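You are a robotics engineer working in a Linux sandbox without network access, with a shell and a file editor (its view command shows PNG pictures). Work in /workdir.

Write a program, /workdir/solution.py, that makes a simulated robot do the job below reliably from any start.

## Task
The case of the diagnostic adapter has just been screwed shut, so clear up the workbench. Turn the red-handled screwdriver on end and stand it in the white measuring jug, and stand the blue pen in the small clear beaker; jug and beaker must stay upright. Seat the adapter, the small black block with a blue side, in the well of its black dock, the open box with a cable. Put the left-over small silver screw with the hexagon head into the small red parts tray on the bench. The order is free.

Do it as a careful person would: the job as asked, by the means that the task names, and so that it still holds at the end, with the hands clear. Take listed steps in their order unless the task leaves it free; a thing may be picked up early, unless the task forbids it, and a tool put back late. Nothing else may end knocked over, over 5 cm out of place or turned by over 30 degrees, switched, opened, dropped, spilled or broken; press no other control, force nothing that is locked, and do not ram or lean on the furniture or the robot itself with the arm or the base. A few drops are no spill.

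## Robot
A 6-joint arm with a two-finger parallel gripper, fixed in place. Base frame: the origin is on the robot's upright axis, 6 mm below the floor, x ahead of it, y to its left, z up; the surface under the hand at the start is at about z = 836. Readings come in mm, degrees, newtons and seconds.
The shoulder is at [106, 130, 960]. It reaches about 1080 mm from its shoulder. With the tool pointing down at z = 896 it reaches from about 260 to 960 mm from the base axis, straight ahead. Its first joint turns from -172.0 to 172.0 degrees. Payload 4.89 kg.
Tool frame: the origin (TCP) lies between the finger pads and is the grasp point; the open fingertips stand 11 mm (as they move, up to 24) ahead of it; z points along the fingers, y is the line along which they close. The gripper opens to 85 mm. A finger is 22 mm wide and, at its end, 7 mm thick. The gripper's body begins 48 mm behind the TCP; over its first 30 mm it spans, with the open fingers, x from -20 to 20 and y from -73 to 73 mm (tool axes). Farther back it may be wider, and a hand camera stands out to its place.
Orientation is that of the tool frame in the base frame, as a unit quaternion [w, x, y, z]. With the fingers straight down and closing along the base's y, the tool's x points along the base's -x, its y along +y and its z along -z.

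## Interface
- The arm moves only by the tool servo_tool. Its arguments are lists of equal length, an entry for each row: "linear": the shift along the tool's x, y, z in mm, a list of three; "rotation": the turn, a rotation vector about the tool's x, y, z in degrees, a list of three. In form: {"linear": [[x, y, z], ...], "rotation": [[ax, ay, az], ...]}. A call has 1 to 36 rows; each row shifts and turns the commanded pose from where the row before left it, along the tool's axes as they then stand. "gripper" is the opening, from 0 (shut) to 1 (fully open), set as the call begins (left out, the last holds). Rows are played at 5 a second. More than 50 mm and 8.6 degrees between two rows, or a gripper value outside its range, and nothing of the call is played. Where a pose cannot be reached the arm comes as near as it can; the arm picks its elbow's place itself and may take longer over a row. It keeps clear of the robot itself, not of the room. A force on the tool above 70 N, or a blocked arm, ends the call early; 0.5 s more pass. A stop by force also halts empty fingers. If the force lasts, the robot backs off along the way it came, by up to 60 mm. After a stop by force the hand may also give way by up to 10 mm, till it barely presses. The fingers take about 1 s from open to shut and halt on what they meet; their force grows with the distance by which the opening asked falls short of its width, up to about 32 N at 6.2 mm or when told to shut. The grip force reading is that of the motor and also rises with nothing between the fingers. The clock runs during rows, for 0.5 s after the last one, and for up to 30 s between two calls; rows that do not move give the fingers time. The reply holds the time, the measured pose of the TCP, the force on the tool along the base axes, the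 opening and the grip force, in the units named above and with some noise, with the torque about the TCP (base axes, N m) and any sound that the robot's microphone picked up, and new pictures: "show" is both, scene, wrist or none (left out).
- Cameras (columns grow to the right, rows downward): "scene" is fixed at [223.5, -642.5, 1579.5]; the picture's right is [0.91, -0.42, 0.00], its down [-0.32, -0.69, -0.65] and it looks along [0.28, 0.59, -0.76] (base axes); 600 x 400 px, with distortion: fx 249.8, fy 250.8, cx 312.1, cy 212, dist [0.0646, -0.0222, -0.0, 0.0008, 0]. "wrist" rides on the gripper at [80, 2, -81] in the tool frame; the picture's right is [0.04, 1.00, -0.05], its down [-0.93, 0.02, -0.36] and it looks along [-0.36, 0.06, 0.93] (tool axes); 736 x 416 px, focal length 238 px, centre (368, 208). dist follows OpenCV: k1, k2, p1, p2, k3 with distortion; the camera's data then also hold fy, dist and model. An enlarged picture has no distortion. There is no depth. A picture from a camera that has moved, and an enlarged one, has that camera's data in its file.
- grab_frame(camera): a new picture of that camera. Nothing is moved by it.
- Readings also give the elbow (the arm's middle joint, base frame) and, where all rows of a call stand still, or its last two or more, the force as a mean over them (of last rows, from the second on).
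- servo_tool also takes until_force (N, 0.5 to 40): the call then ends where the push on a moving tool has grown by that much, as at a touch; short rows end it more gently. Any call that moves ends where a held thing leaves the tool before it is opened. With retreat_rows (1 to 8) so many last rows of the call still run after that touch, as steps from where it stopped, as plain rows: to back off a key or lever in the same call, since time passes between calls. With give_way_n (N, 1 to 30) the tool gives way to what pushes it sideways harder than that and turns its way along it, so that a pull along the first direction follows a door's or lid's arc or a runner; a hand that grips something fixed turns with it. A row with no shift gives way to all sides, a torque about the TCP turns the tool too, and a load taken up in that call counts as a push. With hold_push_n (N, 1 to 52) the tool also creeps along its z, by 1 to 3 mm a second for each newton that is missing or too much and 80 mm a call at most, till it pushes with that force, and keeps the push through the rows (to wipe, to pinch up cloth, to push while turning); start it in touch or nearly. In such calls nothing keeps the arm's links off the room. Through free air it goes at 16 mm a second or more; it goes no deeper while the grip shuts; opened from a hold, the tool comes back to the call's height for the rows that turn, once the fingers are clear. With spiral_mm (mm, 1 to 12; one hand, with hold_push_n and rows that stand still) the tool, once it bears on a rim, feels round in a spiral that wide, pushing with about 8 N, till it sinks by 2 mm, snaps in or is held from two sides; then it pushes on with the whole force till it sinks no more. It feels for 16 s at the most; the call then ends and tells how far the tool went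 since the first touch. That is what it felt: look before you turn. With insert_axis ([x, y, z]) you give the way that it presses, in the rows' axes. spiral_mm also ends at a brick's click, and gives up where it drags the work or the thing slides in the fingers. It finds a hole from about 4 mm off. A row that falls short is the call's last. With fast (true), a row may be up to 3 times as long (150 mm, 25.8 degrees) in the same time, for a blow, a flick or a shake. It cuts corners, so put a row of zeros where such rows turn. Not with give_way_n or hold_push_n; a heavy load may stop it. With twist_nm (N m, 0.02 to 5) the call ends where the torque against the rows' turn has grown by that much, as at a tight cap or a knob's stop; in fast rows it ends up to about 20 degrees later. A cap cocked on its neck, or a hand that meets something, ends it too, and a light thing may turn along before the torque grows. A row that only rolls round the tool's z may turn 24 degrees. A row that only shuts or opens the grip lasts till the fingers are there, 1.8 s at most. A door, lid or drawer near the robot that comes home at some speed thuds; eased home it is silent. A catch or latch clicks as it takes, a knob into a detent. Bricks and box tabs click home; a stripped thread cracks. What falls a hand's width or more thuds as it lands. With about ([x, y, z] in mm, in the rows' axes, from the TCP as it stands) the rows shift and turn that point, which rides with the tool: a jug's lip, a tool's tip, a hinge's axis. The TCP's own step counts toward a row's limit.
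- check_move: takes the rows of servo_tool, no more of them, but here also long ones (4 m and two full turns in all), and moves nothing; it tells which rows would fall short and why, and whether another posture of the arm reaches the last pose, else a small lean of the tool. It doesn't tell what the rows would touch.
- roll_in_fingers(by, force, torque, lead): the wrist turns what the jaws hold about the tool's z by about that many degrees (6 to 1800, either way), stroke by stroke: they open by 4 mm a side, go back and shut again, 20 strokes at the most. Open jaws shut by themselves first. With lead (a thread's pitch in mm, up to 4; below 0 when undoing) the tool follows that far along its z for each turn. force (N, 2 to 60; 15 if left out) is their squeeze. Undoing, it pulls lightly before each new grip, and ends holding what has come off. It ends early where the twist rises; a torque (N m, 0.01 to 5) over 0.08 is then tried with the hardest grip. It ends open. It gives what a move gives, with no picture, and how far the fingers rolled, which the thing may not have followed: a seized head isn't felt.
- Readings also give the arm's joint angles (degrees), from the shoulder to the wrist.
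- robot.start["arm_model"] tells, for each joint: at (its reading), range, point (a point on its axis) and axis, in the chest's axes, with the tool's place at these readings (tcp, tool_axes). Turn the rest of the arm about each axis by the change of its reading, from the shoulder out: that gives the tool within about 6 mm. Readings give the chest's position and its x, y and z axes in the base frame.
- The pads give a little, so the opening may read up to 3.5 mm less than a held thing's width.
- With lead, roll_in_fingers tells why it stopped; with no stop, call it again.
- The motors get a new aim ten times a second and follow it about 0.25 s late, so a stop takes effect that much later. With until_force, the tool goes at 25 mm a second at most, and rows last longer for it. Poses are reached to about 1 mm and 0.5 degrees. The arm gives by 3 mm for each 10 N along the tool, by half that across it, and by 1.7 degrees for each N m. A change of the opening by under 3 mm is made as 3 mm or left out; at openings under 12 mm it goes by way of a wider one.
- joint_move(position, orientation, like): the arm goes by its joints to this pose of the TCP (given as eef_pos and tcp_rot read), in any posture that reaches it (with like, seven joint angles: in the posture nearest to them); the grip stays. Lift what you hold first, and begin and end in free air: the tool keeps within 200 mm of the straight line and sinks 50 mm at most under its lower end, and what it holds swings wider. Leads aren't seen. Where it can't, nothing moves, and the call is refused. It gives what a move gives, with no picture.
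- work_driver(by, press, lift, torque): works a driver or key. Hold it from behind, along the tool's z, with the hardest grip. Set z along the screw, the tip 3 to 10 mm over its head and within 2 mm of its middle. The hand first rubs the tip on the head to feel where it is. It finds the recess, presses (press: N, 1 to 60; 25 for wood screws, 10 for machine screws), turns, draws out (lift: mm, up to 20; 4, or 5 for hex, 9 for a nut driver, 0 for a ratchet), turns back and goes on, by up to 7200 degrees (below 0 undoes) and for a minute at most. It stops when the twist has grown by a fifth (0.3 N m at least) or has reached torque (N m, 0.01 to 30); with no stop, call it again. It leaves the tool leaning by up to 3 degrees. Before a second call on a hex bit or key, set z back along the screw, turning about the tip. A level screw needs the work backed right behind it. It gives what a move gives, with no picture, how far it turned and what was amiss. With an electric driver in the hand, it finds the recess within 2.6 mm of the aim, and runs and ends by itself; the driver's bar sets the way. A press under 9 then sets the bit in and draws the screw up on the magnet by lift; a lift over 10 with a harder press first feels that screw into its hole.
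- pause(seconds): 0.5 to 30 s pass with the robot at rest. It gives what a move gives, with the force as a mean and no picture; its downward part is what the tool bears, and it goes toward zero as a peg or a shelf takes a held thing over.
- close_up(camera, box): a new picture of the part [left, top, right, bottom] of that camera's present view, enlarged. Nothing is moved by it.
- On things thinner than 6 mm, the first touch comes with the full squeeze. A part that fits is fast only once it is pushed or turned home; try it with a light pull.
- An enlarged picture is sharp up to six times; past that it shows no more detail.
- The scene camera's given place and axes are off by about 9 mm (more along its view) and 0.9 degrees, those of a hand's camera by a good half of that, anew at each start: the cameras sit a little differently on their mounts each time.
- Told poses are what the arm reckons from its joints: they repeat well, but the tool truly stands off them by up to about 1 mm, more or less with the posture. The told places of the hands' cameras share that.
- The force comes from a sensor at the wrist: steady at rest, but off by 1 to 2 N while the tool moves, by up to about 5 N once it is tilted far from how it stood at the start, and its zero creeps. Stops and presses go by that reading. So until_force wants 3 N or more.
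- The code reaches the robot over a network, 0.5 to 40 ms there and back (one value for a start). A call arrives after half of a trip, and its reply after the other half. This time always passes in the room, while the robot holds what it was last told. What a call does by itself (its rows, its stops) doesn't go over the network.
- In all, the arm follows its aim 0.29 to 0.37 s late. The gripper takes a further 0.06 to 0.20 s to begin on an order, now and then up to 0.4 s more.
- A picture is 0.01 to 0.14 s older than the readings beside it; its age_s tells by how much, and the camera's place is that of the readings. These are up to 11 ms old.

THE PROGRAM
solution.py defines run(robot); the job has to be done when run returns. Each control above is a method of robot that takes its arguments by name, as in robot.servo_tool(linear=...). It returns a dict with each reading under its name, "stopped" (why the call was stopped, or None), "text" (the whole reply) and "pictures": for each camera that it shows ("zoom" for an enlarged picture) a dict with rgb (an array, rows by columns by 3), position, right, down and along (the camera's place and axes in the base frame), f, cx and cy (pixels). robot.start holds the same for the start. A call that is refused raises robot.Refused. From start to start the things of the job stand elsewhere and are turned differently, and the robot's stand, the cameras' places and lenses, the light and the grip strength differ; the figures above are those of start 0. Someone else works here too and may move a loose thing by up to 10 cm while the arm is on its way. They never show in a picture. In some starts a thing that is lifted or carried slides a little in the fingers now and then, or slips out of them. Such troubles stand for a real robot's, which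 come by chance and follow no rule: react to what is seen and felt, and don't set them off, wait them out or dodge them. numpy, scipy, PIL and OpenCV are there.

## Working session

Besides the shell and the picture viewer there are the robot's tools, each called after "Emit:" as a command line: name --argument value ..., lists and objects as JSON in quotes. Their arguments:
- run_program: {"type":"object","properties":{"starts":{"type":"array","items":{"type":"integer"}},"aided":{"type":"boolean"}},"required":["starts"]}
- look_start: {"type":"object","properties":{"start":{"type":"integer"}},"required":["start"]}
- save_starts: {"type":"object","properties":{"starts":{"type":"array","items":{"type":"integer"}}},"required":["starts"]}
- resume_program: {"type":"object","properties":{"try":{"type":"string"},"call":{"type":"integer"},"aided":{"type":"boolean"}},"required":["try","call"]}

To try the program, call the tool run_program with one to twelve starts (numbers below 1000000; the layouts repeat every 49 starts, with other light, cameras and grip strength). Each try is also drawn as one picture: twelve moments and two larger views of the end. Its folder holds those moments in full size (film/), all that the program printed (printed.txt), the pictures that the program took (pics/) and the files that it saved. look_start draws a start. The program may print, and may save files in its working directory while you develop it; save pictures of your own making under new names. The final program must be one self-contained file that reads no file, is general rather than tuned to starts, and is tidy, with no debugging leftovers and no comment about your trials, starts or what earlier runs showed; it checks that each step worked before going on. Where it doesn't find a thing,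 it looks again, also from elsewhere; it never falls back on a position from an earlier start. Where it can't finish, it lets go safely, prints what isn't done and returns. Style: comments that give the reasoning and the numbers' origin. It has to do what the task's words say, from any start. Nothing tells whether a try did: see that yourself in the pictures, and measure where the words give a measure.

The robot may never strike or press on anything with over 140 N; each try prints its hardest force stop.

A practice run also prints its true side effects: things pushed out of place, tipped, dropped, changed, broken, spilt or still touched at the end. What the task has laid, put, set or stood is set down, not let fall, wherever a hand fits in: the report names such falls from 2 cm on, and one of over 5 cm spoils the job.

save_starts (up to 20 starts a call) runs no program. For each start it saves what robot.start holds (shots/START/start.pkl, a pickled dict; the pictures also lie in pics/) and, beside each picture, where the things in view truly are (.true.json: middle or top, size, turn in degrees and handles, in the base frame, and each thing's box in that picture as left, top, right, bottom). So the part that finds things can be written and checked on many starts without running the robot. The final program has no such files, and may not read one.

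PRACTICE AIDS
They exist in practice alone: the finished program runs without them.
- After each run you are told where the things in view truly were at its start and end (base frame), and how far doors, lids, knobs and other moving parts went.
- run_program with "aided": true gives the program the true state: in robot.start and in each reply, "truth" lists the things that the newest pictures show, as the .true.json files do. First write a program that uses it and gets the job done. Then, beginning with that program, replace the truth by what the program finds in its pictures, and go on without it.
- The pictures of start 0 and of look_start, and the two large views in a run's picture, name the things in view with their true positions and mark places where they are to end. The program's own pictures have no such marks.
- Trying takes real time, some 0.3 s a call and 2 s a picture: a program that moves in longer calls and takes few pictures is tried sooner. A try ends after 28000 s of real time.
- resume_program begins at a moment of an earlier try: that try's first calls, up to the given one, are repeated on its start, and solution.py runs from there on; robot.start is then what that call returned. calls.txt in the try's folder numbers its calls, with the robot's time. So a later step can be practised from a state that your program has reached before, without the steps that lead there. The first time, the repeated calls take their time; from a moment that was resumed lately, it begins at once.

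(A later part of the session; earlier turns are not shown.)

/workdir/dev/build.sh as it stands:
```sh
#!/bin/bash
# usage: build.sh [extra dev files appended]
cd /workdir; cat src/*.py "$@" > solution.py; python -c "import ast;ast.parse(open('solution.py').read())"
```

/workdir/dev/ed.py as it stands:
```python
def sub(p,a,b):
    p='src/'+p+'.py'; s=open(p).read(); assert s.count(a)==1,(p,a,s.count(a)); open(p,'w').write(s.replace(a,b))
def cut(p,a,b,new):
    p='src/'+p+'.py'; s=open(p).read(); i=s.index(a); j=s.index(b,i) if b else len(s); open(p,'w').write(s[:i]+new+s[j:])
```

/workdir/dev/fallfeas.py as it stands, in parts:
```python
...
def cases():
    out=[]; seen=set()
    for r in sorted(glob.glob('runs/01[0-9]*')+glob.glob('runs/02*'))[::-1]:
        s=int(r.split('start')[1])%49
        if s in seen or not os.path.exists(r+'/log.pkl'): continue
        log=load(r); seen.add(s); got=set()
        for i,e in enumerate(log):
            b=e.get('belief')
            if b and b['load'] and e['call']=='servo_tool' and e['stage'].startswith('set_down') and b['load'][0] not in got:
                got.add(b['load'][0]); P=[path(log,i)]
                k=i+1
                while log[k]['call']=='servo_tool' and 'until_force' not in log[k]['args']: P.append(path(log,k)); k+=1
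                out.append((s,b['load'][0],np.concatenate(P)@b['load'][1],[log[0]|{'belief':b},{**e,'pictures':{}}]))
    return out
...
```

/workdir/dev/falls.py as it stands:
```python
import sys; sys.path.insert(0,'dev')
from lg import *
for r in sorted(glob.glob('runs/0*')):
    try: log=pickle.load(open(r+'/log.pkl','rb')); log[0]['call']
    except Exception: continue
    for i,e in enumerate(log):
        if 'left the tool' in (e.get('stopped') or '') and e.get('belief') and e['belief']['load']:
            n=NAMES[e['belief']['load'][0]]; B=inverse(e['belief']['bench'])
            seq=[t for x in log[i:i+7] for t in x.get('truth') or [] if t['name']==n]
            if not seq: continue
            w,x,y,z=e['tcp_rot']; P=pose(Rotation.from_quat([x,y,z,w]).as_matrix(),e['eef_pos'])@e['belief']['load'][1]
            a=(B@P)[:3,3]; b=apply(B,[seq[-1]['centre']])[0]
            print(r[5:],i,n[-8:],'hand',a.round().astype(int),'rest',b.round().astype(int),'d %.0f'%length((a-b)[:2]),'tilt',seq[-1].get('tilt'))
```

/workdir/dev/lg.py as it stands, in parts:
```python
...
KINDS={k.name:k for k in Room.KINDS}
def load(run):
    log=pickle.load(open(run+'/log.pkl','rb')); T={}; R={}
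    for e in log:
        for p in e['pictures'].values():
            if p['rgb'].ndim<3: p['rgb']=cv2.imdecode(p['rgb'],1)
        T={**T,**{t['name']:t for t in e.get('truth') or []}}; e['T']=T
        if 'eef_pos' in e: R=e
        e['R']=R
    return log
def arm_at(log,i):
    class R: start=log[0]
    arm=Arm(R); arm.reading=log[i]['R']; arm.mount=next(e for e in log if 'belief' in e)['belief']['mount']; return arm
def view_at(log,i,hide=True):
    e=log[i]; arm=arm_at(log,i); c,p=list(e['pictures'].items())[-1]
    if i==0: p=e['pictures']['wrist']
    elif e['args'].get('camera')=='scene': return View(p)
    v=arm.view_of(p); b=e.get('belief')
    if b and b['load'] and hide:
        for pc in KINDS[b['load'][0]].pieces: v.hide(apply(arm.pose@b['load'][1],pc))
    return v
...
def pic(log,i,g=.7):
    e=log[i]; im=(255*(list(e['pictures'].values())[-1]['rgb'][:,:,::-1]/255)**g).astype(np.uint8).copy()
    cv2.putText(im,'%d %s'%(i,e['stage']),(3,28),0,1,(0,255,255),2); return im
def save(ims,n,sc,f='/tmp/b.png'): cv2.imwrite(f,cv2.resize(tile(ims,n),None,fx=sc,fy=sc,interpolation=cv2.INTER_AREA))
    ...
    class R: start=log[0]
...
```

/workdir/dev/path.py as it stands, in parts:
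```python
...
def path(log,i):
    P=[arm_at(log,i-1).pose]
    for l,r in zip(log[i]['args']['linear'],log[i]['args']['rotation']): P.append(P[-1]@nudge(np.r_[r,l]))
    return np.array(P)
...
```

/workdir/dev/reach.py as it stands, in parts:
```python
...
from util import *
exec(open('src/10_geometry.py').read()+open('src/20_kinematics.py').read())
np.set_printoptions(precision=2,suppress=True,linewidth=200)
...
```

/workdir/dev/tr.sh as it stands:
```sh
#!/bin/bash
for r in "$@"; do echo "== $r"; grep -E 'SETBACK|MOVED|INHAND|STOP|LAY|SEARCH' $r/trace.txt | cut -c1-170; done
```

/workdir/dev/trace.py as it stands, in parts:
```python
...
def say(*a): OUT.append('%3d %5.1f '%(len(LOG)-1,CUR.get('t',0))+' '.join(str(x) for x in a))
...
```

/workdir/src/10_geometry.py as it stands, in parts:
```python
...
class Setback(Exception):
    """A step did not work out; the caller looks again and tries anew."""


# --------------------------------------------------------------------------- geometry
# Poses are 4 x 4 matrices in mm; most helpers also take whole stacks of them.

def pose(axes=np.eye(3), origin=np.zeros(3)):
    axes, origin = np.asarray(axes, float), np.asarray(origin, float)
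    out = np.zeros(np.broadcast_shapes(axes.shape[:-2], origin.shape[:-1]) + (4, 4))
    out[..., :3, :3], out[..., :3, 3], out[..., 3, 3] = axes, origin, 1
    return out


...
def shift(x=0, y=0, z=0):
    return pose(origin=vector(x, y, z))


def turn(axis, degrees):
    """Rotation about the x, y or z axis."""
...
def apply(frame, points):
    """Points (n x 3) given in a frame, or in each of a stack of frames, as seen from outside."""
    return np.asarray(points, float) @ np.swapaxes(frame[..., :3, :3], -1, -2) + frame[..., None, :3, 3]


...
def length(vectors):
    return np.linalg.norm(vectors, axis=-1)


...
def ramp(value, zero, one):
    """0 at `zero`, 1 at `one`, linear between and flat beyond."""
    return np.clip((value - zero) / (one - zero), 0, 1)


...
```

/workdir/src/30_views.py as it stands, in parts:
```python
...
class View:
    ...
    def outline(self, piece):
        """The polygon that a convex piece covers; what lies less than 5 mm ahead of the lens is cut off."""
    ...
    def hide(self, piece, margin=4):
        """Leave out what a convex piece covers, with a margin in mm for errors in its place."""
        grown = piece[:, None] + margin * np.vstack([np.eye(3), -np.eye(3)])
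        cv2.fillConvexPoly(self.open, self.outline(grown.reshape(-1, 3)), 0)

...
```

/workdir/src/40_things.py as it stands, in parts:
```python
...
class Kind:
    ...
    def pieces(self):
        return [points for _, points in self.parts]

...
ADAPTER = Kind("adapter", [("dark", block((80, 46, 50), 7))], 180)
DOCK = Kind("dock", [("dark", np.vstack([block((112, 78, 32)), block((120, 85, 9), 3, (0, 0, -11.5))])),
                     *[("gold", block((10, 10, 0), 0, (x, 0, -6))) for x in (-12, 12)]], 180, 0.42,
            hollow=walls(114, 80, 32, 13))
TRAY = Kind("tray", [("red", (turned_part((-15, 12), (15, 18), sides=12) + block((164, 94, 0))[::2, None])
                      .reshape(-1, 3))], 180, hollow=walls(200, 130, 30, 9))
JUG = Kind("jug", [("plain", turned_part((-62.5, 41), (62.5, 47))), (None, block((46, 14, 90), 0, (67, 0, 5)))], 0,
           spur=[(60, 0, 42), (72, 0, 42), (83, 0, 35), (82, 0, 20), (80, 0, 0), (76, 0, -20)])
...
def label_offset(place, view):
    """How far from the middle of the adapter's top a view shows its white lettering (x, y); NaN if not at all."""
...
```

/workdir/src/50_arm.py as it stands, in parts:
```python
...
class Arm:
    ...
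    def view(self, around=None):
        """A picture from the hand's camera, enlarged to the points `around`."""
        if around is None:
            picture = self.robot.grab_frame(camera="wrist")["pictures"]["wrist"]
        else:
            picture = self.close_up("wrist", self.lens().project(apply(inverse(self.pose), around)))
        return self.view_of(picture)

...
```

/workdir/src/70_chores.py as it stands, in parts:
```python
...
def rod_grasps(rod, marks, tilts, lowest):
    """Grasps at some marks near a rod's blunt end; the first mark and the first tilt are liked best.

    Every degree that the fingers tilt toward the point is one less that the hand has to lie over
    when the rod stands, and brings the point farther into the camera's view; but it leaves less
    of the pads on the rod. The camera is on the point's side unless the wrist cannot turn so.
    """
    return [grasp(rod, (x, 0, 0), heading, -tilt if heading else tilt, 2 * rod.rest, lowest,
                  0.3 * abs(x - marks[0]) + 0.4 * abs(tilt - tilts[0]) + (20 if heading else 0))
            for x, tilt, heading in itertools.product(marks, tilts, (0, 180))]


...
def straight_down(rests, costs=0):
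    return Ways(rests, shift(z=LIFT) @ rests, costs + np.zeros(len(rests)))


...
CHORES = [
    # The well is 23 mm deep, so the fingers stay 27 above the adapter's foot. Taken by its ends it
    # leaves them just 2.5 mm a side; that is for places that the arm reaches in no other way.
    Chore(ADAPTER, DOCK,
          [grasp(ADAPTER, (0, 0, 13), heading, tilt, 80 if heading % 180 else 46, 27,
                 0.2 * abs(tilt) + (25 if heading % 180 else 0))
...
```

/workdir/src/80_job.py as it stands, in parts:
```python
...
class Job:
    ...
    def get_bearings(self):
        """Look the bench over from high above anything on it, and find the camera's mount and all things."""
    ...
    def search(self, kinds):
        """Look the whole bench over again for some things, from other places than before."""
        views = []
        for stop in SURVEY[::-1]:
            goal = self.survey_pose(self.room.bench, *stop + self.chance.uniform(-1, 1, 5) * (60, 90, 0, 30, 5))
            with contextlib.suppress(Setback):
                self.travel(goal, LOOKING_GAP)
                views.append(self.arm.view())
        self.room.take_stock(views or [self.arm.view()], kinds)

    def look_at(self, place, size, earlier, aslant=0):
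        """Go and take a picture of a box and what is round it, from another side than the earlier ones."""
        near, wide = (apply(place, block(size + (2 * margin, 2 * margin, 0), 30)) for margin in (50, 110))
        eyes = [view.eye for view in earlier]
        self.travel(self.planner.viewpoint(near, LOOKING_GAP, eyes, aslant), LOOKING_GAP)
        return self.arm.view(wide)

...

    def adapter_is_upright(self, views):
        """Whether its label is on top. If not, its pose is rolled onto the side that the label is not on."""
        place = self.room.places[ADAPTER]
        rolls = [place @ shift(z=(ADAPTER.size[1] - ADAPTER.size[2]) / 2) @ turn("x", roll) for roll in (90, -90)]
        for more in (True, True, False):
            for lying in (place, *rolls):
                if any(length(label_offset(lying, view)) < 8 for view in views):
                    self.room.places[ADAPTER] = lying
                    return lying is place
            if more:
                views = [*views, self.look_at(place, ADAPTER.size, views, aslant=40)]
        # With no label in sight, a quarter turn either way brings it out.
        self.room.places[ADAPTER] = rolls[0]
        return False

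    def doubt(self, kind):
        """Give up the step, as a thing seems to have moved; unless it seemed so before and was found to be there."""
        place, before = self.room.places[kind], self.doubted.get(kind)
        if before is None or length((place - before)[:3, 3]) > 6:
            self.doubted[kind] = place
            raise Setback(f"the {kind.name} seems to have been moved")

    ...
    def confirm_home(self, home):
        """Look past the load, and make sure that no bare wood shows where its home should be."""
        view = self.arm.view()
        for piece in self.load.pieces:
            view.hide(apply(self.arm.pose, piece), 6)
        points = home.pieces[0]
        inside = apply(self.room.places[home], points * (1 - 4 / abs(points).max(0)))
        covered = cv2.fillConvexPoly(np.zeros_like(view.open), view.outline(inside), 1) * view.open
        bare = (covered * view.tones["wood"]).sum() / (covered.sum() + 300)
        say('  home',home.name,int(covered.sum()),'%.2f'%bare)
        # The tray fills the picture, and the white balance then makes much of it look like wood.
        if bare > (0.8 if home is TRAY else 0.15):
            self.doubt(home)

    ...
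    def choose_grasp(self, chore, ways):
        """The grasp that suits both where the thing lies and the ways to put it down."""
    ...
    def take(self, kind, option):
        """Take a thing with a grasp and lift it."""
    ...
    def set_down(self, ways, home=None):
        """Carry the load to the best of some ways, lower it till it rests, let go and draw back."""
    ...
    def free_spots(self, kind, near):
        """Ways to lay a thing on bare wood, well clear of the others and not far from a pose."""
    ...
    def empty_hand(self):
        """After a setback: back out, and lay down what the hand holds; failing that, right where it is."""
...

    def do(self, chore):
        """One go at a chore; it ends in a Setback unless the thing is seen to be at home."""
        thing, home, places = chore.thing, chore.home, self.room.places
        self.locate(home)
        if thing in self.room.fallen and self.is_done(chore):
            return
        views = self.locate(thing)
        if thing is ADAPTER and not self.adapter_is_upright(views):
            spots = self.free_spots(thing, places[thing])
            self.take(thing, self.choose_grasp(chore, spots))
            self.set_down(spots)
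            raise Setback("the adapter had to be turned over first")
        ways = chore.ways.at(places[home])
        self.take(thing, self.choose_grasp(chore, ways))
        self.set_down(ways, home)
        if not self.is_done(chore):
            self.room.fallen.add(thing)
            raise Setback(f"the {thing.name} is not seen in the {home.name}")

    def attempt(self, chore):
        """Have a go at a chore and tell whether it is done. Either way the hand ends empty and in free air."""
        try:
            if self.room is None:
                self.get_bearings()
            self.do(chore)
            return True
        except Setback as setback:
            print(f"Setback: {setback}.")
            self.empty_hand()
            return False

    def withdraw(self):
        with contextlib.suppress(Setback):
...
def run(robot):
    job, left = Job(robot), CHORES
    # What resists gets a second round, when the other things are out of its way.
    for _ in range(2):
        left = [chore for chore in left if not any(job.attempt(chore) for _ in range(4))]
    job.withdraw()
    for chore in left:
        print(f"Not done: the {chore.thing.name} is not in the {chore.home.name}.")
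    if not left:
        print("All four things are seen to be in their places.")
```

Emit:
run_program --starts '[37,39]' --aided true

```text
start 37: the program ran to its end; ended at 557 s after 315 calls; force stops 0; side effects: none; picture: runs/019_start37/film.png
truly, at the start (base frame, mm): screwdriver middle [551.0, -285.0, 837.0], turned -72.0 degrees; measuring jug middle [163.0, -437.0, 888.0], turned 2.0 degrees; pen middle [364.0, -323.0, 830.0], turned -75.0 degrees; beaker middle [552.0, -781.0, 863.0], turned 40.0 degrees; diagnostic adapter middle [822.0, -483.0, 850.0], turned 142.0 degrees; adapter dock well top [706.0, -180.0, 835.0], turned -117.0 degrees; adapter dock middle [706.0, -180.0, 841.0], turned -117.0 degrees; eight millimetre bolt middle [391.0, -201.0, 832.0], turned 93.0 degrees; parts tray middle [653.0, 43.0, 840.0], turned 21.0 degrees; sanitiser pump middle [596.0, -590.0, 1010.0], slid to -0.0 (shut 0.0, open 13.0); report sheet middle [441.0, -521.0, 826.0], its own corners [[262.0, -548.0, 826.0], [407.0, -699.0, 826.0], [621.0, -493.0, 826.0], [475.0, -342.0, 826.0]], 100% lying open; sanitiser bottle middle [604.0, -599.0, 903.0], turned -135.0 degrees; computer power key middle [185.0, -724.0, 985.0], slid to -0.0 (shut 0.0, open 4.0)
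truly, at the end (base frame, mm): screwdriver middle [179.0, -448.0, 919.0], turned 60.0 degrees; measuring jug middle [162.0, -437.0, 888.0], turned 3.0 degrees; pen middle [559.0, -795.0, 891.0], turned 116.0 degrees; beaker middle [552.0, -782.0, 863.0], turned 40.0 degrees; diagnostic adapter middle [706.0, -181.0, 860.0], turned -117.0 degrees; adapter dock well top [706.0, -180.0, 835.0], turned -117.0 degrees; adapter dock middle [706.0, -180.0, 841.0], turned -117.0 degrees; eight millimetre bolt middle [654.0, 40.0, 836.0], turned -68.0 degrees; parts tray middle [653.0, 43.0, 840.0], turned 21.0 degrees; sanitiser pump middle [596.0, -590.0, 1010.0], slid to -0.0 (shut 0.0, open 13.0); report sheet middle [442.0, -520.0, 826.0], its own corners [[262.0, -546.0, 826.0], [406.0, -699.0, 826.0], [622.0, -495.0, 826.0], [478.0, -342.0, 826.0]], 100% lying open; sanitiser bottle middle [604.0, -599.0, 903.0], turned -135.0 degrees; computer power key middle [185.0, -724.0, 985.0], slid to -0.0 (shut 0.0, open 4.0)
truly, parts that move: sanitiser pump slides from 0 (shut) to 13 (open) mm: -0 at the start, -0 to -0 on the way, -0 at the end; computer power key slides from 0 (shut) to 4 (open) mm: -0 at the start, -0 to -0 on the way, -0 at the end; remote power key slides from 0 (shut) to 4 (open) mm: -0 at the start, -0 to -0 on the way, -0 at the end; workbench left drawer slides from 0 (shut) to 440 (open) mm: 0 at the start, 0 to 0 on the way, 0 at the end; workbench drawer lock turns from 0 (shut) to 90 (open) degrees: 90 at the start, 90 to 90 on the way, 90 at the end; workbench right drawer slides from 0 (shut) to 440 (open) mm: 0 at the start, 0 to 0 on the way, 0 at the end
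Setback: the hand cannot get at the adapter.
Setback: the adapter slipped out of the fingers.
Setback: the adapter slipped out of the fingers.
Setback: the adapter slipped out of the fingers.
Setback: the screw slipped out of the fingers.
Setback: the pen cannot be put down there as it is held.
Setback: the screwdriver cannot be put down there as it is held.
Setback: the screwdriver slipped out of the fingers.
Setback: the screwdriver slipped out of the fingers.
Setback: the screwdriver slipped out of the fingers.
Setback: the adapter slipped out of the fingers.
Setback: the jug seems to have been moved.
All four things are seen to be in their places.

start 39: the program ran to its end; ended at 296 s after 152 calls; force stops 0; side effects: none; picture: runs/019_start39/film.png
truly, at the start (base frame, mm): screwdriver middle [627.0, -165.0, 851.0], turned 102.0 degrees; measuring jug middle [405.0, -258.0, 902.0], turned 148.0 degrees; pen middle [690.0, -355.0, 844.0], turned -75.0 degrees; beaker middle [488.0, -707.0, 877.0], turned -148.0 degrees; diagnostic adapter middle [791.0, -47.0, 864.0], turned 57.0 degrees; adapter dock well top [908.0, -413.0, 849.0], turned 92.0 degrees; adapter dock middle [908.0, -413.0, 855.0], turned 92.0 degrees; eight millimetre bolt middle [257.0, -255.0, 846.0], turned 49.0 degrees; parts tray middle [716.0, 91.0, 854.0], turned 51.0 degrees; computer power key middle [276.0, -685.0, 999.0], slid to -0.0 (shut 0.0, open 4.0); small computer middle [352.0, -761.0, 999.0], turned -135.0 degrees
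truly, at the end (base frame, mm): screwdriver middle [395.0, -240.0, 933.0], turned -141.0 degrees; measuring jug middle [403.0, -258.0, 902.0], turned 148.0 degrees; pen middle [493.0, -721.0, 905.0], turned 108.0 degrees; beaker middle [488.0, -707.0, 877.0], turned -149.0 degrees; diagnostic adapter middle [908.0, -413.0, 874.0], turned -88.0 degrees; adapter dock well top [908.0, -413.0, 849.0], turned 92.0 degrees; adapter dock middle [908.0, -413.0, 855.0], turned 92.0 degrees; eight millimetre bolt middle [717.0, 90.0, 850.0], turned -39.0 degrees; parts tray middle [716.0, 91.0, 854.0], turned 51.0 degrees; computer power key middle [276.0, -685.0, 999.0], slid to -0.0 (shut 0.0, open 4.0); small computer middle [352.0, -761.0, 999.0], turned -135.0 degrees
truly, parts that move: computer power key slides from 0 (shut) to 4 (open) mm: -0 at the start, -0 to -0 on the way, -0 at the end; sanitiser pump slides from 0 (shut) to 13 (open) mm: -0 at the start, -0 to -0 on the way, -0 at the end; remote power key slides from 0 (shut) to 4 (open) mm: -0 at the start, -0 to -0 on the way, -0 at the end; workbench left drawer slides from 0 (shut) to 440 (open) mm: 0 at the start, 0 to 0 on the way, 0 at the end; workbench drawer lock turns from 0 (shut) to 90 (open) degrees: 90 at the start, 90 to 90 on the way, 90 at the end; workbench right drawer slides from 0 (shut) to 440 (open) mm: 0 at the start, 0 to 0 on the way, 0 at the end; workbench right door turns from 0 (shut) to 105 (open) degrees: 0 at the start, 0 to 0 on the way, 0 at the end; workbench left door turns from 0 (shut) to 105 (open) degrees: 0 at the start, 0 to 0 on the way, 0 at the end
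Setback: the hand cannot get at the adapter.
Setback: the hand cannot get at the pen.
Setback: the screwdriver cannot be put down there as it is held.
All four things are seen to be in their places.
```

```bash
cd /workdir && dev/tr.sh runs/019_start37 | grep -v STOP; grep -B8 -A3 "jug seems" runs/019_start37/trace.txt | cut -c1-120; python dev/falls.py | grep ^019
```

```text
== runs/019_start37
 23  44.9   SETBACK the hand cannot get at the adapter
 39  73.0    INHAND off [  8.8  33.9 -68.5  -2.1] gap 6.5
 39  73.0   SETBACK the adapter slipped out of the fingers
 54  97.3    INHAND off [  1.8  -0.5 -46.4  -0.5] gap 28.1
 54  97.3   SETBACK the adapter slipped out of the fingers
 69 120.2    INHAND off [  1.8  -1.8 -46.6  -0.5] gap 31.9
 69 120.2   SETBACK the adapter slipped out of the fingers
 82 144.0    INHAND off [-24.5  -0.4 -61.3  -0.2] gap 0.0
 82 144.0   SETBACK the screw slipped out of the fingers
121 210.8   SETBACK the pen cannot be put down there as it is held
121 210.8 SET_DOWN PEN LAY
123 218.6    INHAND off [ 15.9 -13.9 -93.7  71.9] gap 0.0
123 218.6   SETBACK the pen slipped out of the fingers
138 242.7    INHAND off [-0.6 -0.2  0.7 88.7] gap None
140 251.8    INHAND off [ 0.3  0.4  1.1 18.9] gap 8.9
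163 290.3    INHAND off [-4.3  0.6 -0.4 -0.4] gap None
164 292.1   SETBACK the screwdriver cannot be put down there as it is held
164 292.1 SET_DOWN SCREWDRIVER LAY
166 303.2    INHAND off [-26.9  25.1 -81.1 -21.5] gap 0.0
166 303.2   SETBACK the screwdriver slipped out of the fingers
182 331.5    INHAND off [   0.7  -64.5 -135.2  -37.6] gap 0.0
182 331.5   SETBACK the screwdriver slipped out of the fingers
198 360.8    INHAND off [  19.2   18.7 -135.7   81.3] gap 0.0
198 360.8   SETBACK the screwdriver slipped out of the fingers
212 381.7    INHAND off [ 0.9 -0.8 -0.2 89.9] gap None
213 383.2    INHAND off [ -3.   12.8 -47.5  89.7] gap 0.0
213 383.2   SETBACK the screwdriver slipped out of the fingers
229 409.2    INHAND off [-12.1 -23.  -62.3  -0.3] gap 11.5
229 409.2   SETBACK the adapter slipped out of the fingers
275 474.2    INHAND off [ 2.9 -0.   0.1 89.9] gap None
277 481.5    INHAND off [ 2.9  0.1 -2.1 22.1] gap 24.0
282 490.4   SETBACK the jug seems to have been moved
283 493.2 SET_DOWN SCREWDRIVER LAY
284 499.8    INHAND off [ 3.6  0.2 -2.  89.6] gap 24.0
301 525.8    INHAND off [ 2.  -0.7 -1.5 89.1] gap None
303 534.3    INHAND off [ 2.1 -0.6 -2.4 21.9] gap 24.0
275 474.2    INHAND off [ 2.9 -0.   0.1 89.9] gap None
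276 476.0 SET_DOWN SCREWDRIVER
276 476.0   route 2 [-77  -6 132 181 127  23] room 19 0.0s
277 481.5    INHAND off [ 2.9  0.1 -2.1 22.1] gap 24.0
278 481.5   slid [1. 0. 0.]
279 481.5   home jug 0 0.00
281 490.4   feel [ 0.4 -0.5  3.2] F [-3.3, -3.1, 3.0]
282 490.4   home jug 31215 0.39
282 490.4   SETBACK the jug seems to have been moved
283 493.2 SET_DOWN SCREWDRIVER LAY
283 493.2   route 2 [-97  26  93 115  94 -52] room 26 0.1s
284 499.8    INHAND off [ 3.6  0.2 -2.  89.6] gap 24.0
019_start37 39  adapter hand [460 975  92] rest [488 953  24] d 36 tilt 0
019_start37 54  adapter hand [489 954  70] rest [491 955  24] d 2 tilt 0
019_start37 69  adapter hand [491 957  71] rest [493 958  24] d 2 tilt 0
019_start37 82 tre bolt hand [164 887  67] rest [158 864   6] d 24 tilt 0
019_start37 123 pen hand [234 628  86] rest [279 648   4] d 49 tilt 90
019_start37 166 ewdriver hand [265 837  83] rest [271 785  11] d 52 tilt 0
019_start37 182 ewdriver hand [235 672 150] rest [264 623  11] d 57 tilt 0
019_start37 198 ewdriver hand [280 582 147] rest [271 603  11] d 23 tilt 90
019_start37 213 ewdriver hand [270 603  59] rest [258 607  11] d 13 tilt 90
019_start37 229  adapter hand [392 997  86] rest [416 985  24] d 26 tilt 0
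```

```bash
cd /workdir && cat > dev/home.py <<'E'
import sys; sys.path.insert(0,'dev')
from lg import *
import os
HOME={c.thing.name:c.home for c in CHORES}
def cases():
    out=[]
    for r in sorted(glob.glob('runs/01[0-9]*')+glob.glob('runs/02*')):
        if not os.path.exists(r+'/log.pkl'): continue
        log=load(r)
        for i,e in enumerate(log):
            if e['call']=='grab_frame' and e.get('belief') and e['belief']['load'] and e['stage'].startswith('set_down') and e['args']['camera']=='wrist':
                out.append((r[5:].replace('start','')+':%d'%i,[log[0]|{'belief':e['belief']},e]))
    return out
if len(sys.argv)>1: pickle.dump(cases(),open('/tmp/home.pkl','wb'))
C=pickle.load(open('/tmp/home.pkl','rb')); R={}; ims=[]
for n,log in C:
    b=log[1]['belief']; home=HOME[b['load'][0]]; v=view_at(log,1)
    for pc in KINDS[b['load'][0]].pieces: v.hide(apply(arm_at(log,1).pose@b['load'][1],pc),6)
    def bare(P,t):
        pts=home.pieces[0]; cov=cv2.fillConvexPoly(np.zeros_like(v.open),v.outline(apply(P,pts*(1-4/abs(pts).max(0)))),1)*v.open
        return (cov*t).sum()/(cov.sum()+300)
    P=b['places'][home.name]
    for m,t in(('old',v.tones['wood']),('new',v.tones['wood']*ramp(v.warmth,0.7,0.9))):
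        R.setdefault((home.name,m),[]).append((bare(P,t),n,[bare(shift(*d)@P,t) for d in((60,0),(0,60),(-60,0),(0,-60))]))
    if home is JUG and bare(P,v.tones['wood'])>.1: ims+=[pic(log,1,1),cv2.cvtColor((np.clip(v.warmth,0,1)*255).astype(np.uint8),cv2.COLOR_GRAY2BGR)]
for k,L in sorted(R.items()):
    print(k,['%.2f %s'%l[:2] for l in sorted(L)[::-1][:3]],'moved pct',np.percentile(np.array([l[2] for l in L]),(10,25,50)).round(2))
save(ims,2,.6)
E
python dev/home.py 1
```

```text
('beaker', 'new') ['0.00 019_39:98', '0.00 019_39:95', '0.00 019_37:145'] moved pct [0.   0.   0.22]
('beaker', 'old') ['0.00 018_36:95', '0.00 016_13:110', '0.00 013_14:92'] moved pct [0.   0.   0.24]
('dock', 'new') ['0.05 010_8:33', '0.05 016_38:53', '0.04 019_37:255'] moved pct [0.19 0.38 0.57]
('dock', 'old') ['0.06 010_8:33', '0.05 016_38:53', '0.05 019_37:255'] moved pct [0.33 0.53 0.65]
('jug', 'new') ['0.03 019_37:308', '0.00 010_8:117', '0.00 016_38:195'] moved pct [0.   0.   0.07]
('jug', 'old') ['0.39 019_37:308', '0.39 019_37:282', '0.13 018_28:112'] moved pct [0.   0.   0.21]
('tray', 'new') ['0.40 010_14:61', '0.19 013_14:65', '0.12 010_14:64'] moved pct [0.04 0.14 0.27]
('tray', 'old') ['0.41 010_14:61', '0.21 010_14:64', '0.19 013_14:65'] moved pct [0.07 0.2  0.34]
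```

View /tmp/b.png

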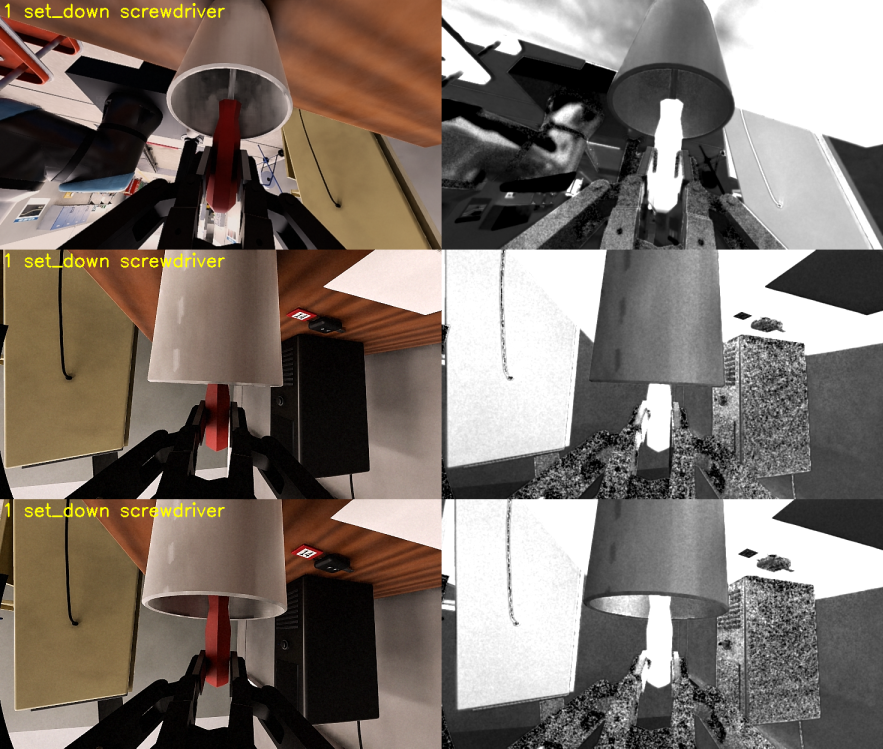

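```bash
cd /workdir && python - <<'E'
import sys; sys.path.insert(0,'dev')
from ed import *
sub('10_geometry','''the caller looks again and tries anew."""
''','''the caller looks again and tries anew."""


@contextlib.contextmanager
def despite_setbacks():
    """Tell of a setback and go on."""
    try:
        yield
    except Setback as setback:
        print(f"Setback: {setback}.")
''')
s=open('src/80_job.py').read().replace('contextlib.suppress(Setback)','despite_setbacks()'); open('src/80_job.py','w').write(s)
sub('80_job','''        try:
            if self.room is None:
                self.get_bearings()
            self.do(chore)
            return True
        except Setback as setback:
            print(f"Setback: {setback}.")
            self.empty_hand()
            return False
''','''        with despite_setbacks():
            if self.room is None:
                self.get_bearings()
            self.do(chore)
            return True
        self.empty_hand()
        return False
''')
sub('80_job','''        bare = (covered * view.tones["wood"]).sum() / (covered.sum() + 300)
''','''        # A white wall takes on up to 0.65 of the warmth of the wood beside it.
        bare = (covered * view.tones["wood"] * ramp(view.warmth, 0.65, 0.85)).sum() / (covered.sum() + 300)
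''')
sub('80_job','(0.8 if home is TRAY else 0.15)','(0.6 if home is TRAY else 0.15)')
cut('80_job','    def adapter_is_upright','    def doubt','''    def adapter_roll(self, views):
        """By how many degrees the adapter is rolled from having its label on top."""
        place = self.room.places[ADAPTER]
        for more in (True, True, False):
            for roll in (0, 90, -90):
                if any(length(label_offset(place @ turn("x", roll), view)) < 8 for view in views):
                    return roll
            if more:
                views = [*views, self.look_at(place, ADAPTER.size, views, aslant=40)]
        # With no label in sight, a quarter turn either way brings it out.
        return 90

''')
cut('80_job','        if thing is ADAPTER and not self.adapter_is_upright','        ways = chore.ways.at','''        if thing is ADAPTER and (roll := self.adapter_roll(views)):
            self.turn_over(chore, roll)
            raise Setback("the adapter had to be turned over first")
''')
sub('80_job','''    def do(self, chore):
''','''    def turn_over(self, chore, roll):
        """Lay the adapter down rolled back by a quarter turn; the hand tilts half of that one way, then the other.

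        Where the arm cannot do so yet, it lays the adapter as it is, with its label toward the robot.
        """
        spots = self.free_spots(ADAPTER, self.room.places[ADAPTER])
        label_away = (spots.rests @ turn("x", roll))[:, :3, 2] @ self.room.bench[:3, 0]
        ways = straight_down(np.concatenate([spots.rests @ turn("x", -roll), spots.rests]),
                             np.r_[spots.costs, spots.costs + 120 + 50 * label_away])
        self.take(ADAPTER, self.choose_grasp(chore, ways))
        self.set_down(ways)

    def do(self, chore):
''')
sub('80_job','''    # What resists gets a second round, when the other things are out of its way.
    for _ in range(2):
        left = [chore for chore in left if not any(job.attempt(chore) for _ in range(4))]''','''    # What resists gets further rounds, when the other things are out of its way.
    for _ in range(3):
        left = [chore for chore in left if not any(job.attempt(chore) for _ in range(5))]''')
sub('70_chores','''    """Grasps at some marks near a rod's blunt end; the first mark and the first tilt are liked best.
''','''    """Grasps at some marks along a rod; the first mark and the first tilt are liked best.
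''')
sub('70_chores','''unless the wrist cannot turn so.
''','''unless the wrist cannot turn so.
    Grasps near the point, or tilted far from it, only serve to fetch the rod out of a tight spot.
''')
sub('40_things','180, 0.42,','180, 0.38,')
E
python --version
cat > /tmp/stage.py <<'E'
# dev only: lay the adapter on its side first, to exercise the recovery path
_up=Job.adapter_roll; ONCE=[]
def _roll(j,views):
    r=_up(j,views); say('  roll',r,TR['diagnostic adapter'])
    if r: ONCE.append(1)
    if not ONCE: return 90 if j.room.places[ADAPTER][:3,1]@j.room.bench[:3,0]>0 else -90
    return r
Job.adapter_roll=_roll
del CHORES[1:]
E
dev/build.sh dev/trace.py /tmp/stage.py
```

```text
Python 3.13.15
```

Emit:
run_program --starts '[39,33,20]' --aided true

```text
start 39: the program ran to its end; ended at 181 s after 88 calls; force stops 0; side effects: none; picture: runs/020_start39/film.png
truly, at the start (base frame, mm): screwdriver middle [627.0, -165.0, 851.0], turned 102.0 degrees; measuring jug middle [405.0, -258.0, 902.0], turned 148.0 degrees; pen middle [690.0, -355.0, 844.0], turned -75.0 degrees; beaker middle [488.0, -707.0, 877.0], turned -148.0 degrees; diagnostic adapter middle [791.0, -47.0, 864.0], turned 57.0 degrees; adapter dock well top [908.0, -413.0, 849.0], turned 92.0 degrees; adapter dock middle [908.0, -413.0, 855.0], turned 92.0 degrees; eight millimetre bolt middle [257.0, -255.0, 846.0], turned 49.0 degrees; parts tray middle [716.0, 91.0, 854.0], turned 51.0 degrees; computer power key middle [276.0, -685.0, 999.0], slid to -0.0 (shut 0.0, open 4.0); small computer middle [352.0, -761.0, 999.0], turned -135.0 degrees
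truly, at the end (base frame, mm): screwdriver middle [627.0, -165.0, 851.0], turned 102.0 degrees; measuring jug middle [405.0, -258.0, 902.0], turned 148.0 degrees; pen middle [690.0, -355.0, 844.0], turned -75.0 degrees; beaker middle [488.0, -707.0, 877.0], turned -148.0 degrees; diagnostic adapter middle [908.0, -415.0, 874.0], turned -88.0 degrees; adapter dock well top [908.0, -413.0, 849.0], turned 92.0 degrees; adapter dock middle [908.0, -413.0, 855.0], turned 92.0 degrees; eight millimetre bolt middle [257.0, -255.0, 846.0], turned 49.0 degrees; parts tray middle [716.0, 91.0, 854.0], turned 51.0 degrees; computer power key middle [276.0, -685.0, 999.0], slid to -0.0 (shut 0.0, open 4.0); small computer middle [352.0, -761.0, 999.0], turned -135.0 degrees
truly, parts that move: computer power key slides from 0 (shut) to 4 (open) mm: -0 at the start, -0 to -0 on the way, -0 at the end; sanitiser pump slides from 0 (shut) to 13 (open) mm: -0 at the start, -0 to -0 on the way, -0 at the end; remote power key slides from 0 (shut) to 4 (open) mm: -0 at the start, -0 to -0 on the way, -0 at the end; workbench left drawer slides from 0 (shut) to 440 (open) mm: 0 at the start, 0 to 0 on the way, 0 at the end; workbench drawer lock turns from 0 (shut) to 90 (open) degrees: 90 at the start, 90 to 90 on the way, 90 at the end; workbench right drawer slides from 0 (shut) to 440 (open) mm: 0 at the start, 0 to 0 on the way, 0 at the end
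Setback: the adapter had to be turned over first.
Setback: the adapter had to be turned over first.
All four things are seen to be in their places.

start 33: the program ran to its end; ended at 282 s after 137 calls; force stops 0; side effects: none; picture: runs/020_start33/film.png
truly, at the start (base frame, mm): screwdriver middle [568.0, -60.0, 838.0], turned 113.0 degrees; measuring jug middle [239.0, -371.0, 889.0], turned -169.0 degrees; pen middle [655.0, 61.0, 831.0], turned 140.0 degrees; beaker middle [791.0, -600.0, 864.0], turned -53.0 degrees; diagnostic adapter middle [762.0, -259.0, 851.0], turned -25.0 degrees; adapter dock well top [934.0, -247.0, 836.0], turned -140.0 degrees; adapter dock middle [934.0, -247.0, 842.0], turned -140.0 degrees; eight millimetre bolt middle [559.0, -171.0, 832.0], turned -49.0 degrees; parts tray middle [777.0, 177.0, 841.0], turned 159.0 degrees; sanitiser pump middle [791.0, -461.0, 1011.0], slid to -0.0 (shut 0.0, open 13.0); report sheet middle [630.0, -408.0, 827.0], its own corners [[454.0, -453.0, 826.0], [614.0, -589.0, 827.0], [806.0, -362.0, 827.0], [646.0, -227.0, 827.0]], 100% lying open
truly, at the end (base frame, mm): screwdriver middle [568.0, -60.0, 838.0], turned 113.0 degrees; measuring jug middle [239.0, -371.0, 889.0], turned -169.0 degrees; pen middle [655.0, 61.0, 831.0], turned 140.0 degrees; beaker middle [791.0, -600.0, 864.0], turned -53.0 degrees; diagnostic adapter middle [935.0, -248.0, 861.0], turned -139.0 degrees; adapter dock well top [934.0, -247.0, 836.0], turned -140.0 degrees; adapter dock middle [934.0, -247.0, 842.0], turned -140.0 degrees; eight millimetre bolt middle [559.0, -171.0, 832.0], turned -49.0 degrees; parts tray middle [777.0, 177.0, 841.0], turned 159.0 degrees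; sanitiser pump middle [791.0, -461.0, 1011.0], slid to -0.0 (shut 0.0, open 13.0); report sheet middle [630.0, -408.0, 827.0], its own corners [[454.0, -453.0, 826.0], [614.0, -589.0, 827.0], [806.0, -362.0, 827.0], [646.0, -227.0, 827.0]], 100% lying open
truly, parts that move: sanitiser pump slides from 0 (shut) to 13 (open) mm: -0 at the start, -0 to -0 on the way, -0 at the end; computer power key slides from 0 (shut) to 4 (open) mm: -0 at the start, -0 to -0 on the way, -0 at the end; remote power key slides from 0 (shut) to 4 (open) mm: -0 at the start, -0 to -0 on the way, -0 at the end
Setback: the adapter had to be turned over first.
Setback: the adapter seems to have been moved.
Setback: the adapter had to be turned over first.
Setback: the adapter seems to have been moved.
Setback: the adapter had to be turned over first.
All four things are seen to be in their places.

start 20: the program ran to its end; ended at 254 s after 130 calls; force stops 0; side effects: none; picture: runs/020_start20/film.png
truly, at the start (base frame, mm): screwdriver middle [588.0, -43.0, 852.0], turned 168.0 degrees; measuring jug middle [317.0, -296.0, 902.0], turned 75.0 degrees; pen middle [694.0, -115.0, 844.0], turned 41.0 degrees; beaker middle [763.0, -570.0, 877.0], turned -81.0 degrees; diagnostic adapter middle [770.0, -214.0, 865.0], turned -47.0 degrees; adapter dock well top [924.0, -168.0, 849.0], turned -4.0 degrees; adapter dock middle [924.0, -168.0, 856.0], turned -4.0 degrees; eight millimetre bolt middle [404.0, -58.0, 846.0], turned -102.0 degrees; parts tray middle [708.0, 226.0, 855.0], turned -9.0 degrees; computer power key middle [386.0, -595.0, 999.0], slid to -0.0 (shut 0.0, open 4.0); small computer middle [471.0, -662.0, 1000.0], turned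 -128.0 degrees; sanitiser pump middle [779.0, -414.0, 1024.0], slid to -0.0 (shut 0.0, open 13.0); car key middle [459.0, -509.0, 847.0], turned -48.0 degrees; report sheet middle [617.0, -363.0, 840.0], its own corners [[442.0, -412.0, 840.0], [605.0, -544.0, 840.0], [792.0, -314.0, 840.0], [630.0, -181.0, 840.0]], 100% lying open
truly, at the end (base frame, mm): screwdriver middle [588.0, -43.0, 852.0], turned 168.0 degrees; measuring jug middle [317.0, -296.0, 902.0], turned 75.0 degrees; pen middle [694.0, -115.0, 844.0], turned 41.0 degrees; beaker middle [763.0, -570.0, 877.0], turned -81.0 degrees; diagnostic adapter middle [925.0, -169.0, 875.0], turned 177.0 degrees; adapter dock well top [924.0, -168.0, 849.0], turned -4.0 degrees; adapter dock middle [924.0, -168.0, 856.0], turned -4.0 degrees; eight millimetre bolt middle [404.0, -58.0, 846.0], turned -102.0 degrees; parts tray middle [708.0, 226.0, 855.0], turned -9.0 degrees; computer power key middle [386.0, -595.0, 999.0], slid to -0.0 (shut 0.0, open 4.0); small computer middle [471.0, -662.0, 1000.0], turned -128.0 degrees; sanitiser pump middle [779.0, -414.0, 1024.0], slid to -0.0 (shut 0.0, open 13.0); car key middle [459.0, -509.0, 847.0], turned -48.0 degrees; report sheet middle [617.0, -363.0, 840.0], its own corners [[442.0, -412.0, 840.0], [605.0, -544.0, 840.0], [792.0, -314.0, 840.0], [630.0, -181.0, 840.0]], 100% lying open
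truly, parts that move: computer power key slides from 0 (shut) to 4 (open) mm: -0 at the start, -0 to -0 on the way, -0 at the end; sanitiser pump slides from 0 (shut) to 13 (open) mm: -0 at the start, -0 to -0 on the way, -0 at the end; remote power key slides from 0 (shut) to 4 (open) mm: -0 at the start, -0 to -0 on the way, -0 at the end
Setback: the adapter had to be turned over first.
Setback: the adapter had to be turned over first.
Setback: the adapter seems to have been moved.
Setback: the adapter had to be turned over first.
All four things are seen to be in their places.
```

```bash
cd /workdir && for s in 33 20; do echo == $s; grep -E 'roll|grasp|find adapter|SETBACK|feel|INHAND|MOVED' runs/020_start$s/trace.txt | sed "s/{'name.*'yaw'/yaw/; s/'foot.*//" | cut -c1-100 | tail -n +3; done; python dev/lg.py runs/020_start33 5 0.36 24 112
```

```text
== 33
 23  46.6   find adapter 1.00 (0.3,0.7|0)
 23  46.6   roll 0 yaw: -25.0, 'tilt': 0, 
 23  46.6   grasp w 80 x -0 tilt 24 7.9s
 25  60.5   find adapter 1.03 (0.9,0.1|-0)
 28  65.6   feel [-0.1  0.1 -0.3] F [-0.7, -0.9, -1.0]
 30  66.7   find adapter 1.04 (0.9,-0.6|0)
 35  82.6   feel [-0.1  0.6  5.8] F [0.0, -2.1, 3.6]
 41  91.8   find adapter 0.93 (1.4,-0.7|-0)
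 43  94.5   find adapter 0.93 (1.3,-0.7|-0)
 45  99.3   roll 0 yaw: -9.0, 'tilt': 90, 
 45  99.3   grasp w 80 x -0 tilt 32 1.8s
 47 107.8   find adapter 0.84 (2.1,-0.9|-0)
 50 112.8   feel [0.2 0.7 0.4] F [0.7, -1.2, 2.6]
 52 113.9   find adapter 0.66 (13.5,-20.1|84)
 52 113.9   SETBACK the adapter seems to have been moved
 57 121.9   find adapter 0.93 (1.3,-0.9|0)
 59 124.7   find adapter 0.93 (1.3,-0.8|0)
 61 129.5   roll 0 yaw: -9.0, 'tilt': 90, 
 61 129.5   grasp w 80 x -0 tilt 32 1.9s
 63 138.1   find adapter 0.82 (1.5,-1.4|-0)
 66 143.3   feel [ 0.4 -0.3  0. ] F [1.2, -1.4, 3.1]
 68 144.4   find adapter 0.68 (14.6,-20.3|87)
 73 157.8   feel [0.3 0.3 6.4] F [1.0, -1.0, 2.9]
 79 166.6   find adapter 0.97 (1.4,-0.1|-0)
 81 169.3   find adapter 1.00 (1.1,-0.3|-1)
 85 176.2   roll 0 yaw: -9.0, 'tilt': 90, 
 85 176.2   grasp w 80 x 0 tilt 40 1.4s
 86 179.8    MOVED diagnostic adapter [861.0, 3.0, 849.0] -> [773.0, -23.0, 849.0] -9.0 90
 87 179.8   find adapter 0.35 (27.2,-49.9|1)
 87 179.8   SETBACK the adapter seems to have been moved
 91 186.0   find adapter 0.82 (2.9,-0.4|-1)
 93 188.3   find adapter 0.94 (-0.4,-0.5|-1)
 95 190.9   roll -90 yaw: -9.0, 'tilt': 90, 
 95 190.9   grasp w 80 x -0 tilt 32 8.5s
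 97 201.1   find adapter 0.87 (2.3,-5.2|-1)
100 206.1   feel [ 0.3 -0.3 -0.3] F [1.4, 0.1, 1.8]
102 207.2   find adapter 0.83 (-3.2,-8.0|-1)
104 212.1    INHAND off [ 0.1 -0.4 -3.4 89.8] gap 80.5
105 219.0    INHAND off [-1.  -1.  -3.2  7.2] gap 80.5
106 225.5    INHAND off [  0.1  -1.1  -2.  -88.9] gap 80.5
108 230.3   feel [-0.7 -0.9  8.7] F [1.3, -1.0, 0.7]
114 237.9   find adapter 0.98 (-1.5,-0.5|-54)
116 240.4   find adapter 0.96 (-1.4,-1.1|-1)
116 240.4   roll 0 yaw: 111.0, 'tilt': 0, 
116 240.4   grasp w 46 x 4 tilt 16 0.6s
118 243.9   find adapter 1.04 (-0.9,-1.4|-0)
121 249.1   feel [ 0.4  0.5 -1.1] F [-0.5, -0.3, -1.1]
123 250.2   find adapter 1.04 (-1.4,-0.8|-0)
129 266.9   feel [ 0.1 -0.1  7.4] F [0.1, 0.1, 0.2]
== 20
 23  43.2   find adapter 1.04 (0.6,-0.2|0)
 23  43.2   roll 0 yaw: -47.0, 'tilt': 0, 
 23  43.2   grasp w 80 x -0 tilt 24 11.3s
 25  59.5   find adapter 0.99 (0.7,-2.1|-0)
 28  64.3   feel [ 0.2 -0.2 -0. ] F [-0.8, 1.2, -0.4]
 30  65.3   find adapter 0.97 (2.1,-3.4|-1)
 36  85.0   feel [-0.5 -0.7  5.7] F [0.2, 5.0, -1.6]
 42  94.9   find adapter 1.00 (-0.4,1.2|-53)
 44  97.2   find adapter 0.96 (-0.7,0.9|53)
 46 100.5   roll 0 yaw: 172.0, 'tilt': 90, 
 46 100.5   grasp w 80 x -0 tilt 32 1.7s
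 48 105.4   find adapter 0.88 (-0.2,0.8|-54)
 51 110.3   feel [0.5 0.4 0.4] F [-0.3, 4.6, -1.0]
 53 111.3   find adapter 0.87 (0.3,2.4|-54)
 58 125.1   feel [-0.1 -0.1  6.6] F [0.7, 4.2, -0.2]
 64 133.7   find adapter 1.00 (-1.5,1.4|-53)
 66 136.3   find adapter 1.01 (-1.0,0.7|-54)
 70 143.3   roll 90 yaw: -159.0, 'tilt': 90, 
 70 143.3   grasp w 80 x 0 tilt 48 1.4s
 72 146.6   find adapter 0.64 (-0.4,-2.1|-57)
 75 151.6   feel [-0.5  0.2 -0.1] F [0.1, 3.2, -0.4]
 77 152.7   find adapter 0.54 (8.5,17.7|-53)
 77 152.7   SETBACK the adapter seems to have been moved
 82 159.5   find adapter 0.99 (-1.1,0.7|-53)
 84 161.8   find adapter 0.98 (0.1,0.9|53)
 88 169.2   roll 90 yaw: -159.0, 'tilt': 90, 
 88 169.2   grasp w 80 x 0 tilt 48 1.5s
 90 178.4   find adapter 0.71 (-1.4,0.6|-61)
 93 183.3   feel [-0.3 -0.2  0.4] F [0.3, 3.0, -0.4]
 95 184.3   find adapter 0.51 (7.7,18.0|-53)
 99 198.4    INHAND off [ 0.1 -2.6 -1.2  0.8] gap 79.9
101 203.2   feel [ 0.1 -0.1  8.5] F [0.9, 2.7, 0.1]
107 212.5   find adapter 1.01 (-0.4,-1.6|-0)
109 214.8   find adapter 1.02 (-0.3,-1.3|-0)
109 214.8   roll 0 yaw: 52.0, 'tilt': 0, 
109 214.8   grasp w 46 x -2 tilt 8 0.5s
111 218.9   find adapter 0.98 (0.2,-1.1|-2)
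114 223.8   feel [ 0.6  0.2 -0.3] F [0.2, -0.4, 0.1]
116 224.8   find adapter 1.03 (0.1,-1.4|-1)
122 240.5   feel [0.3 0.2 8.8] F [0.3, 0.6, 0.3]
```

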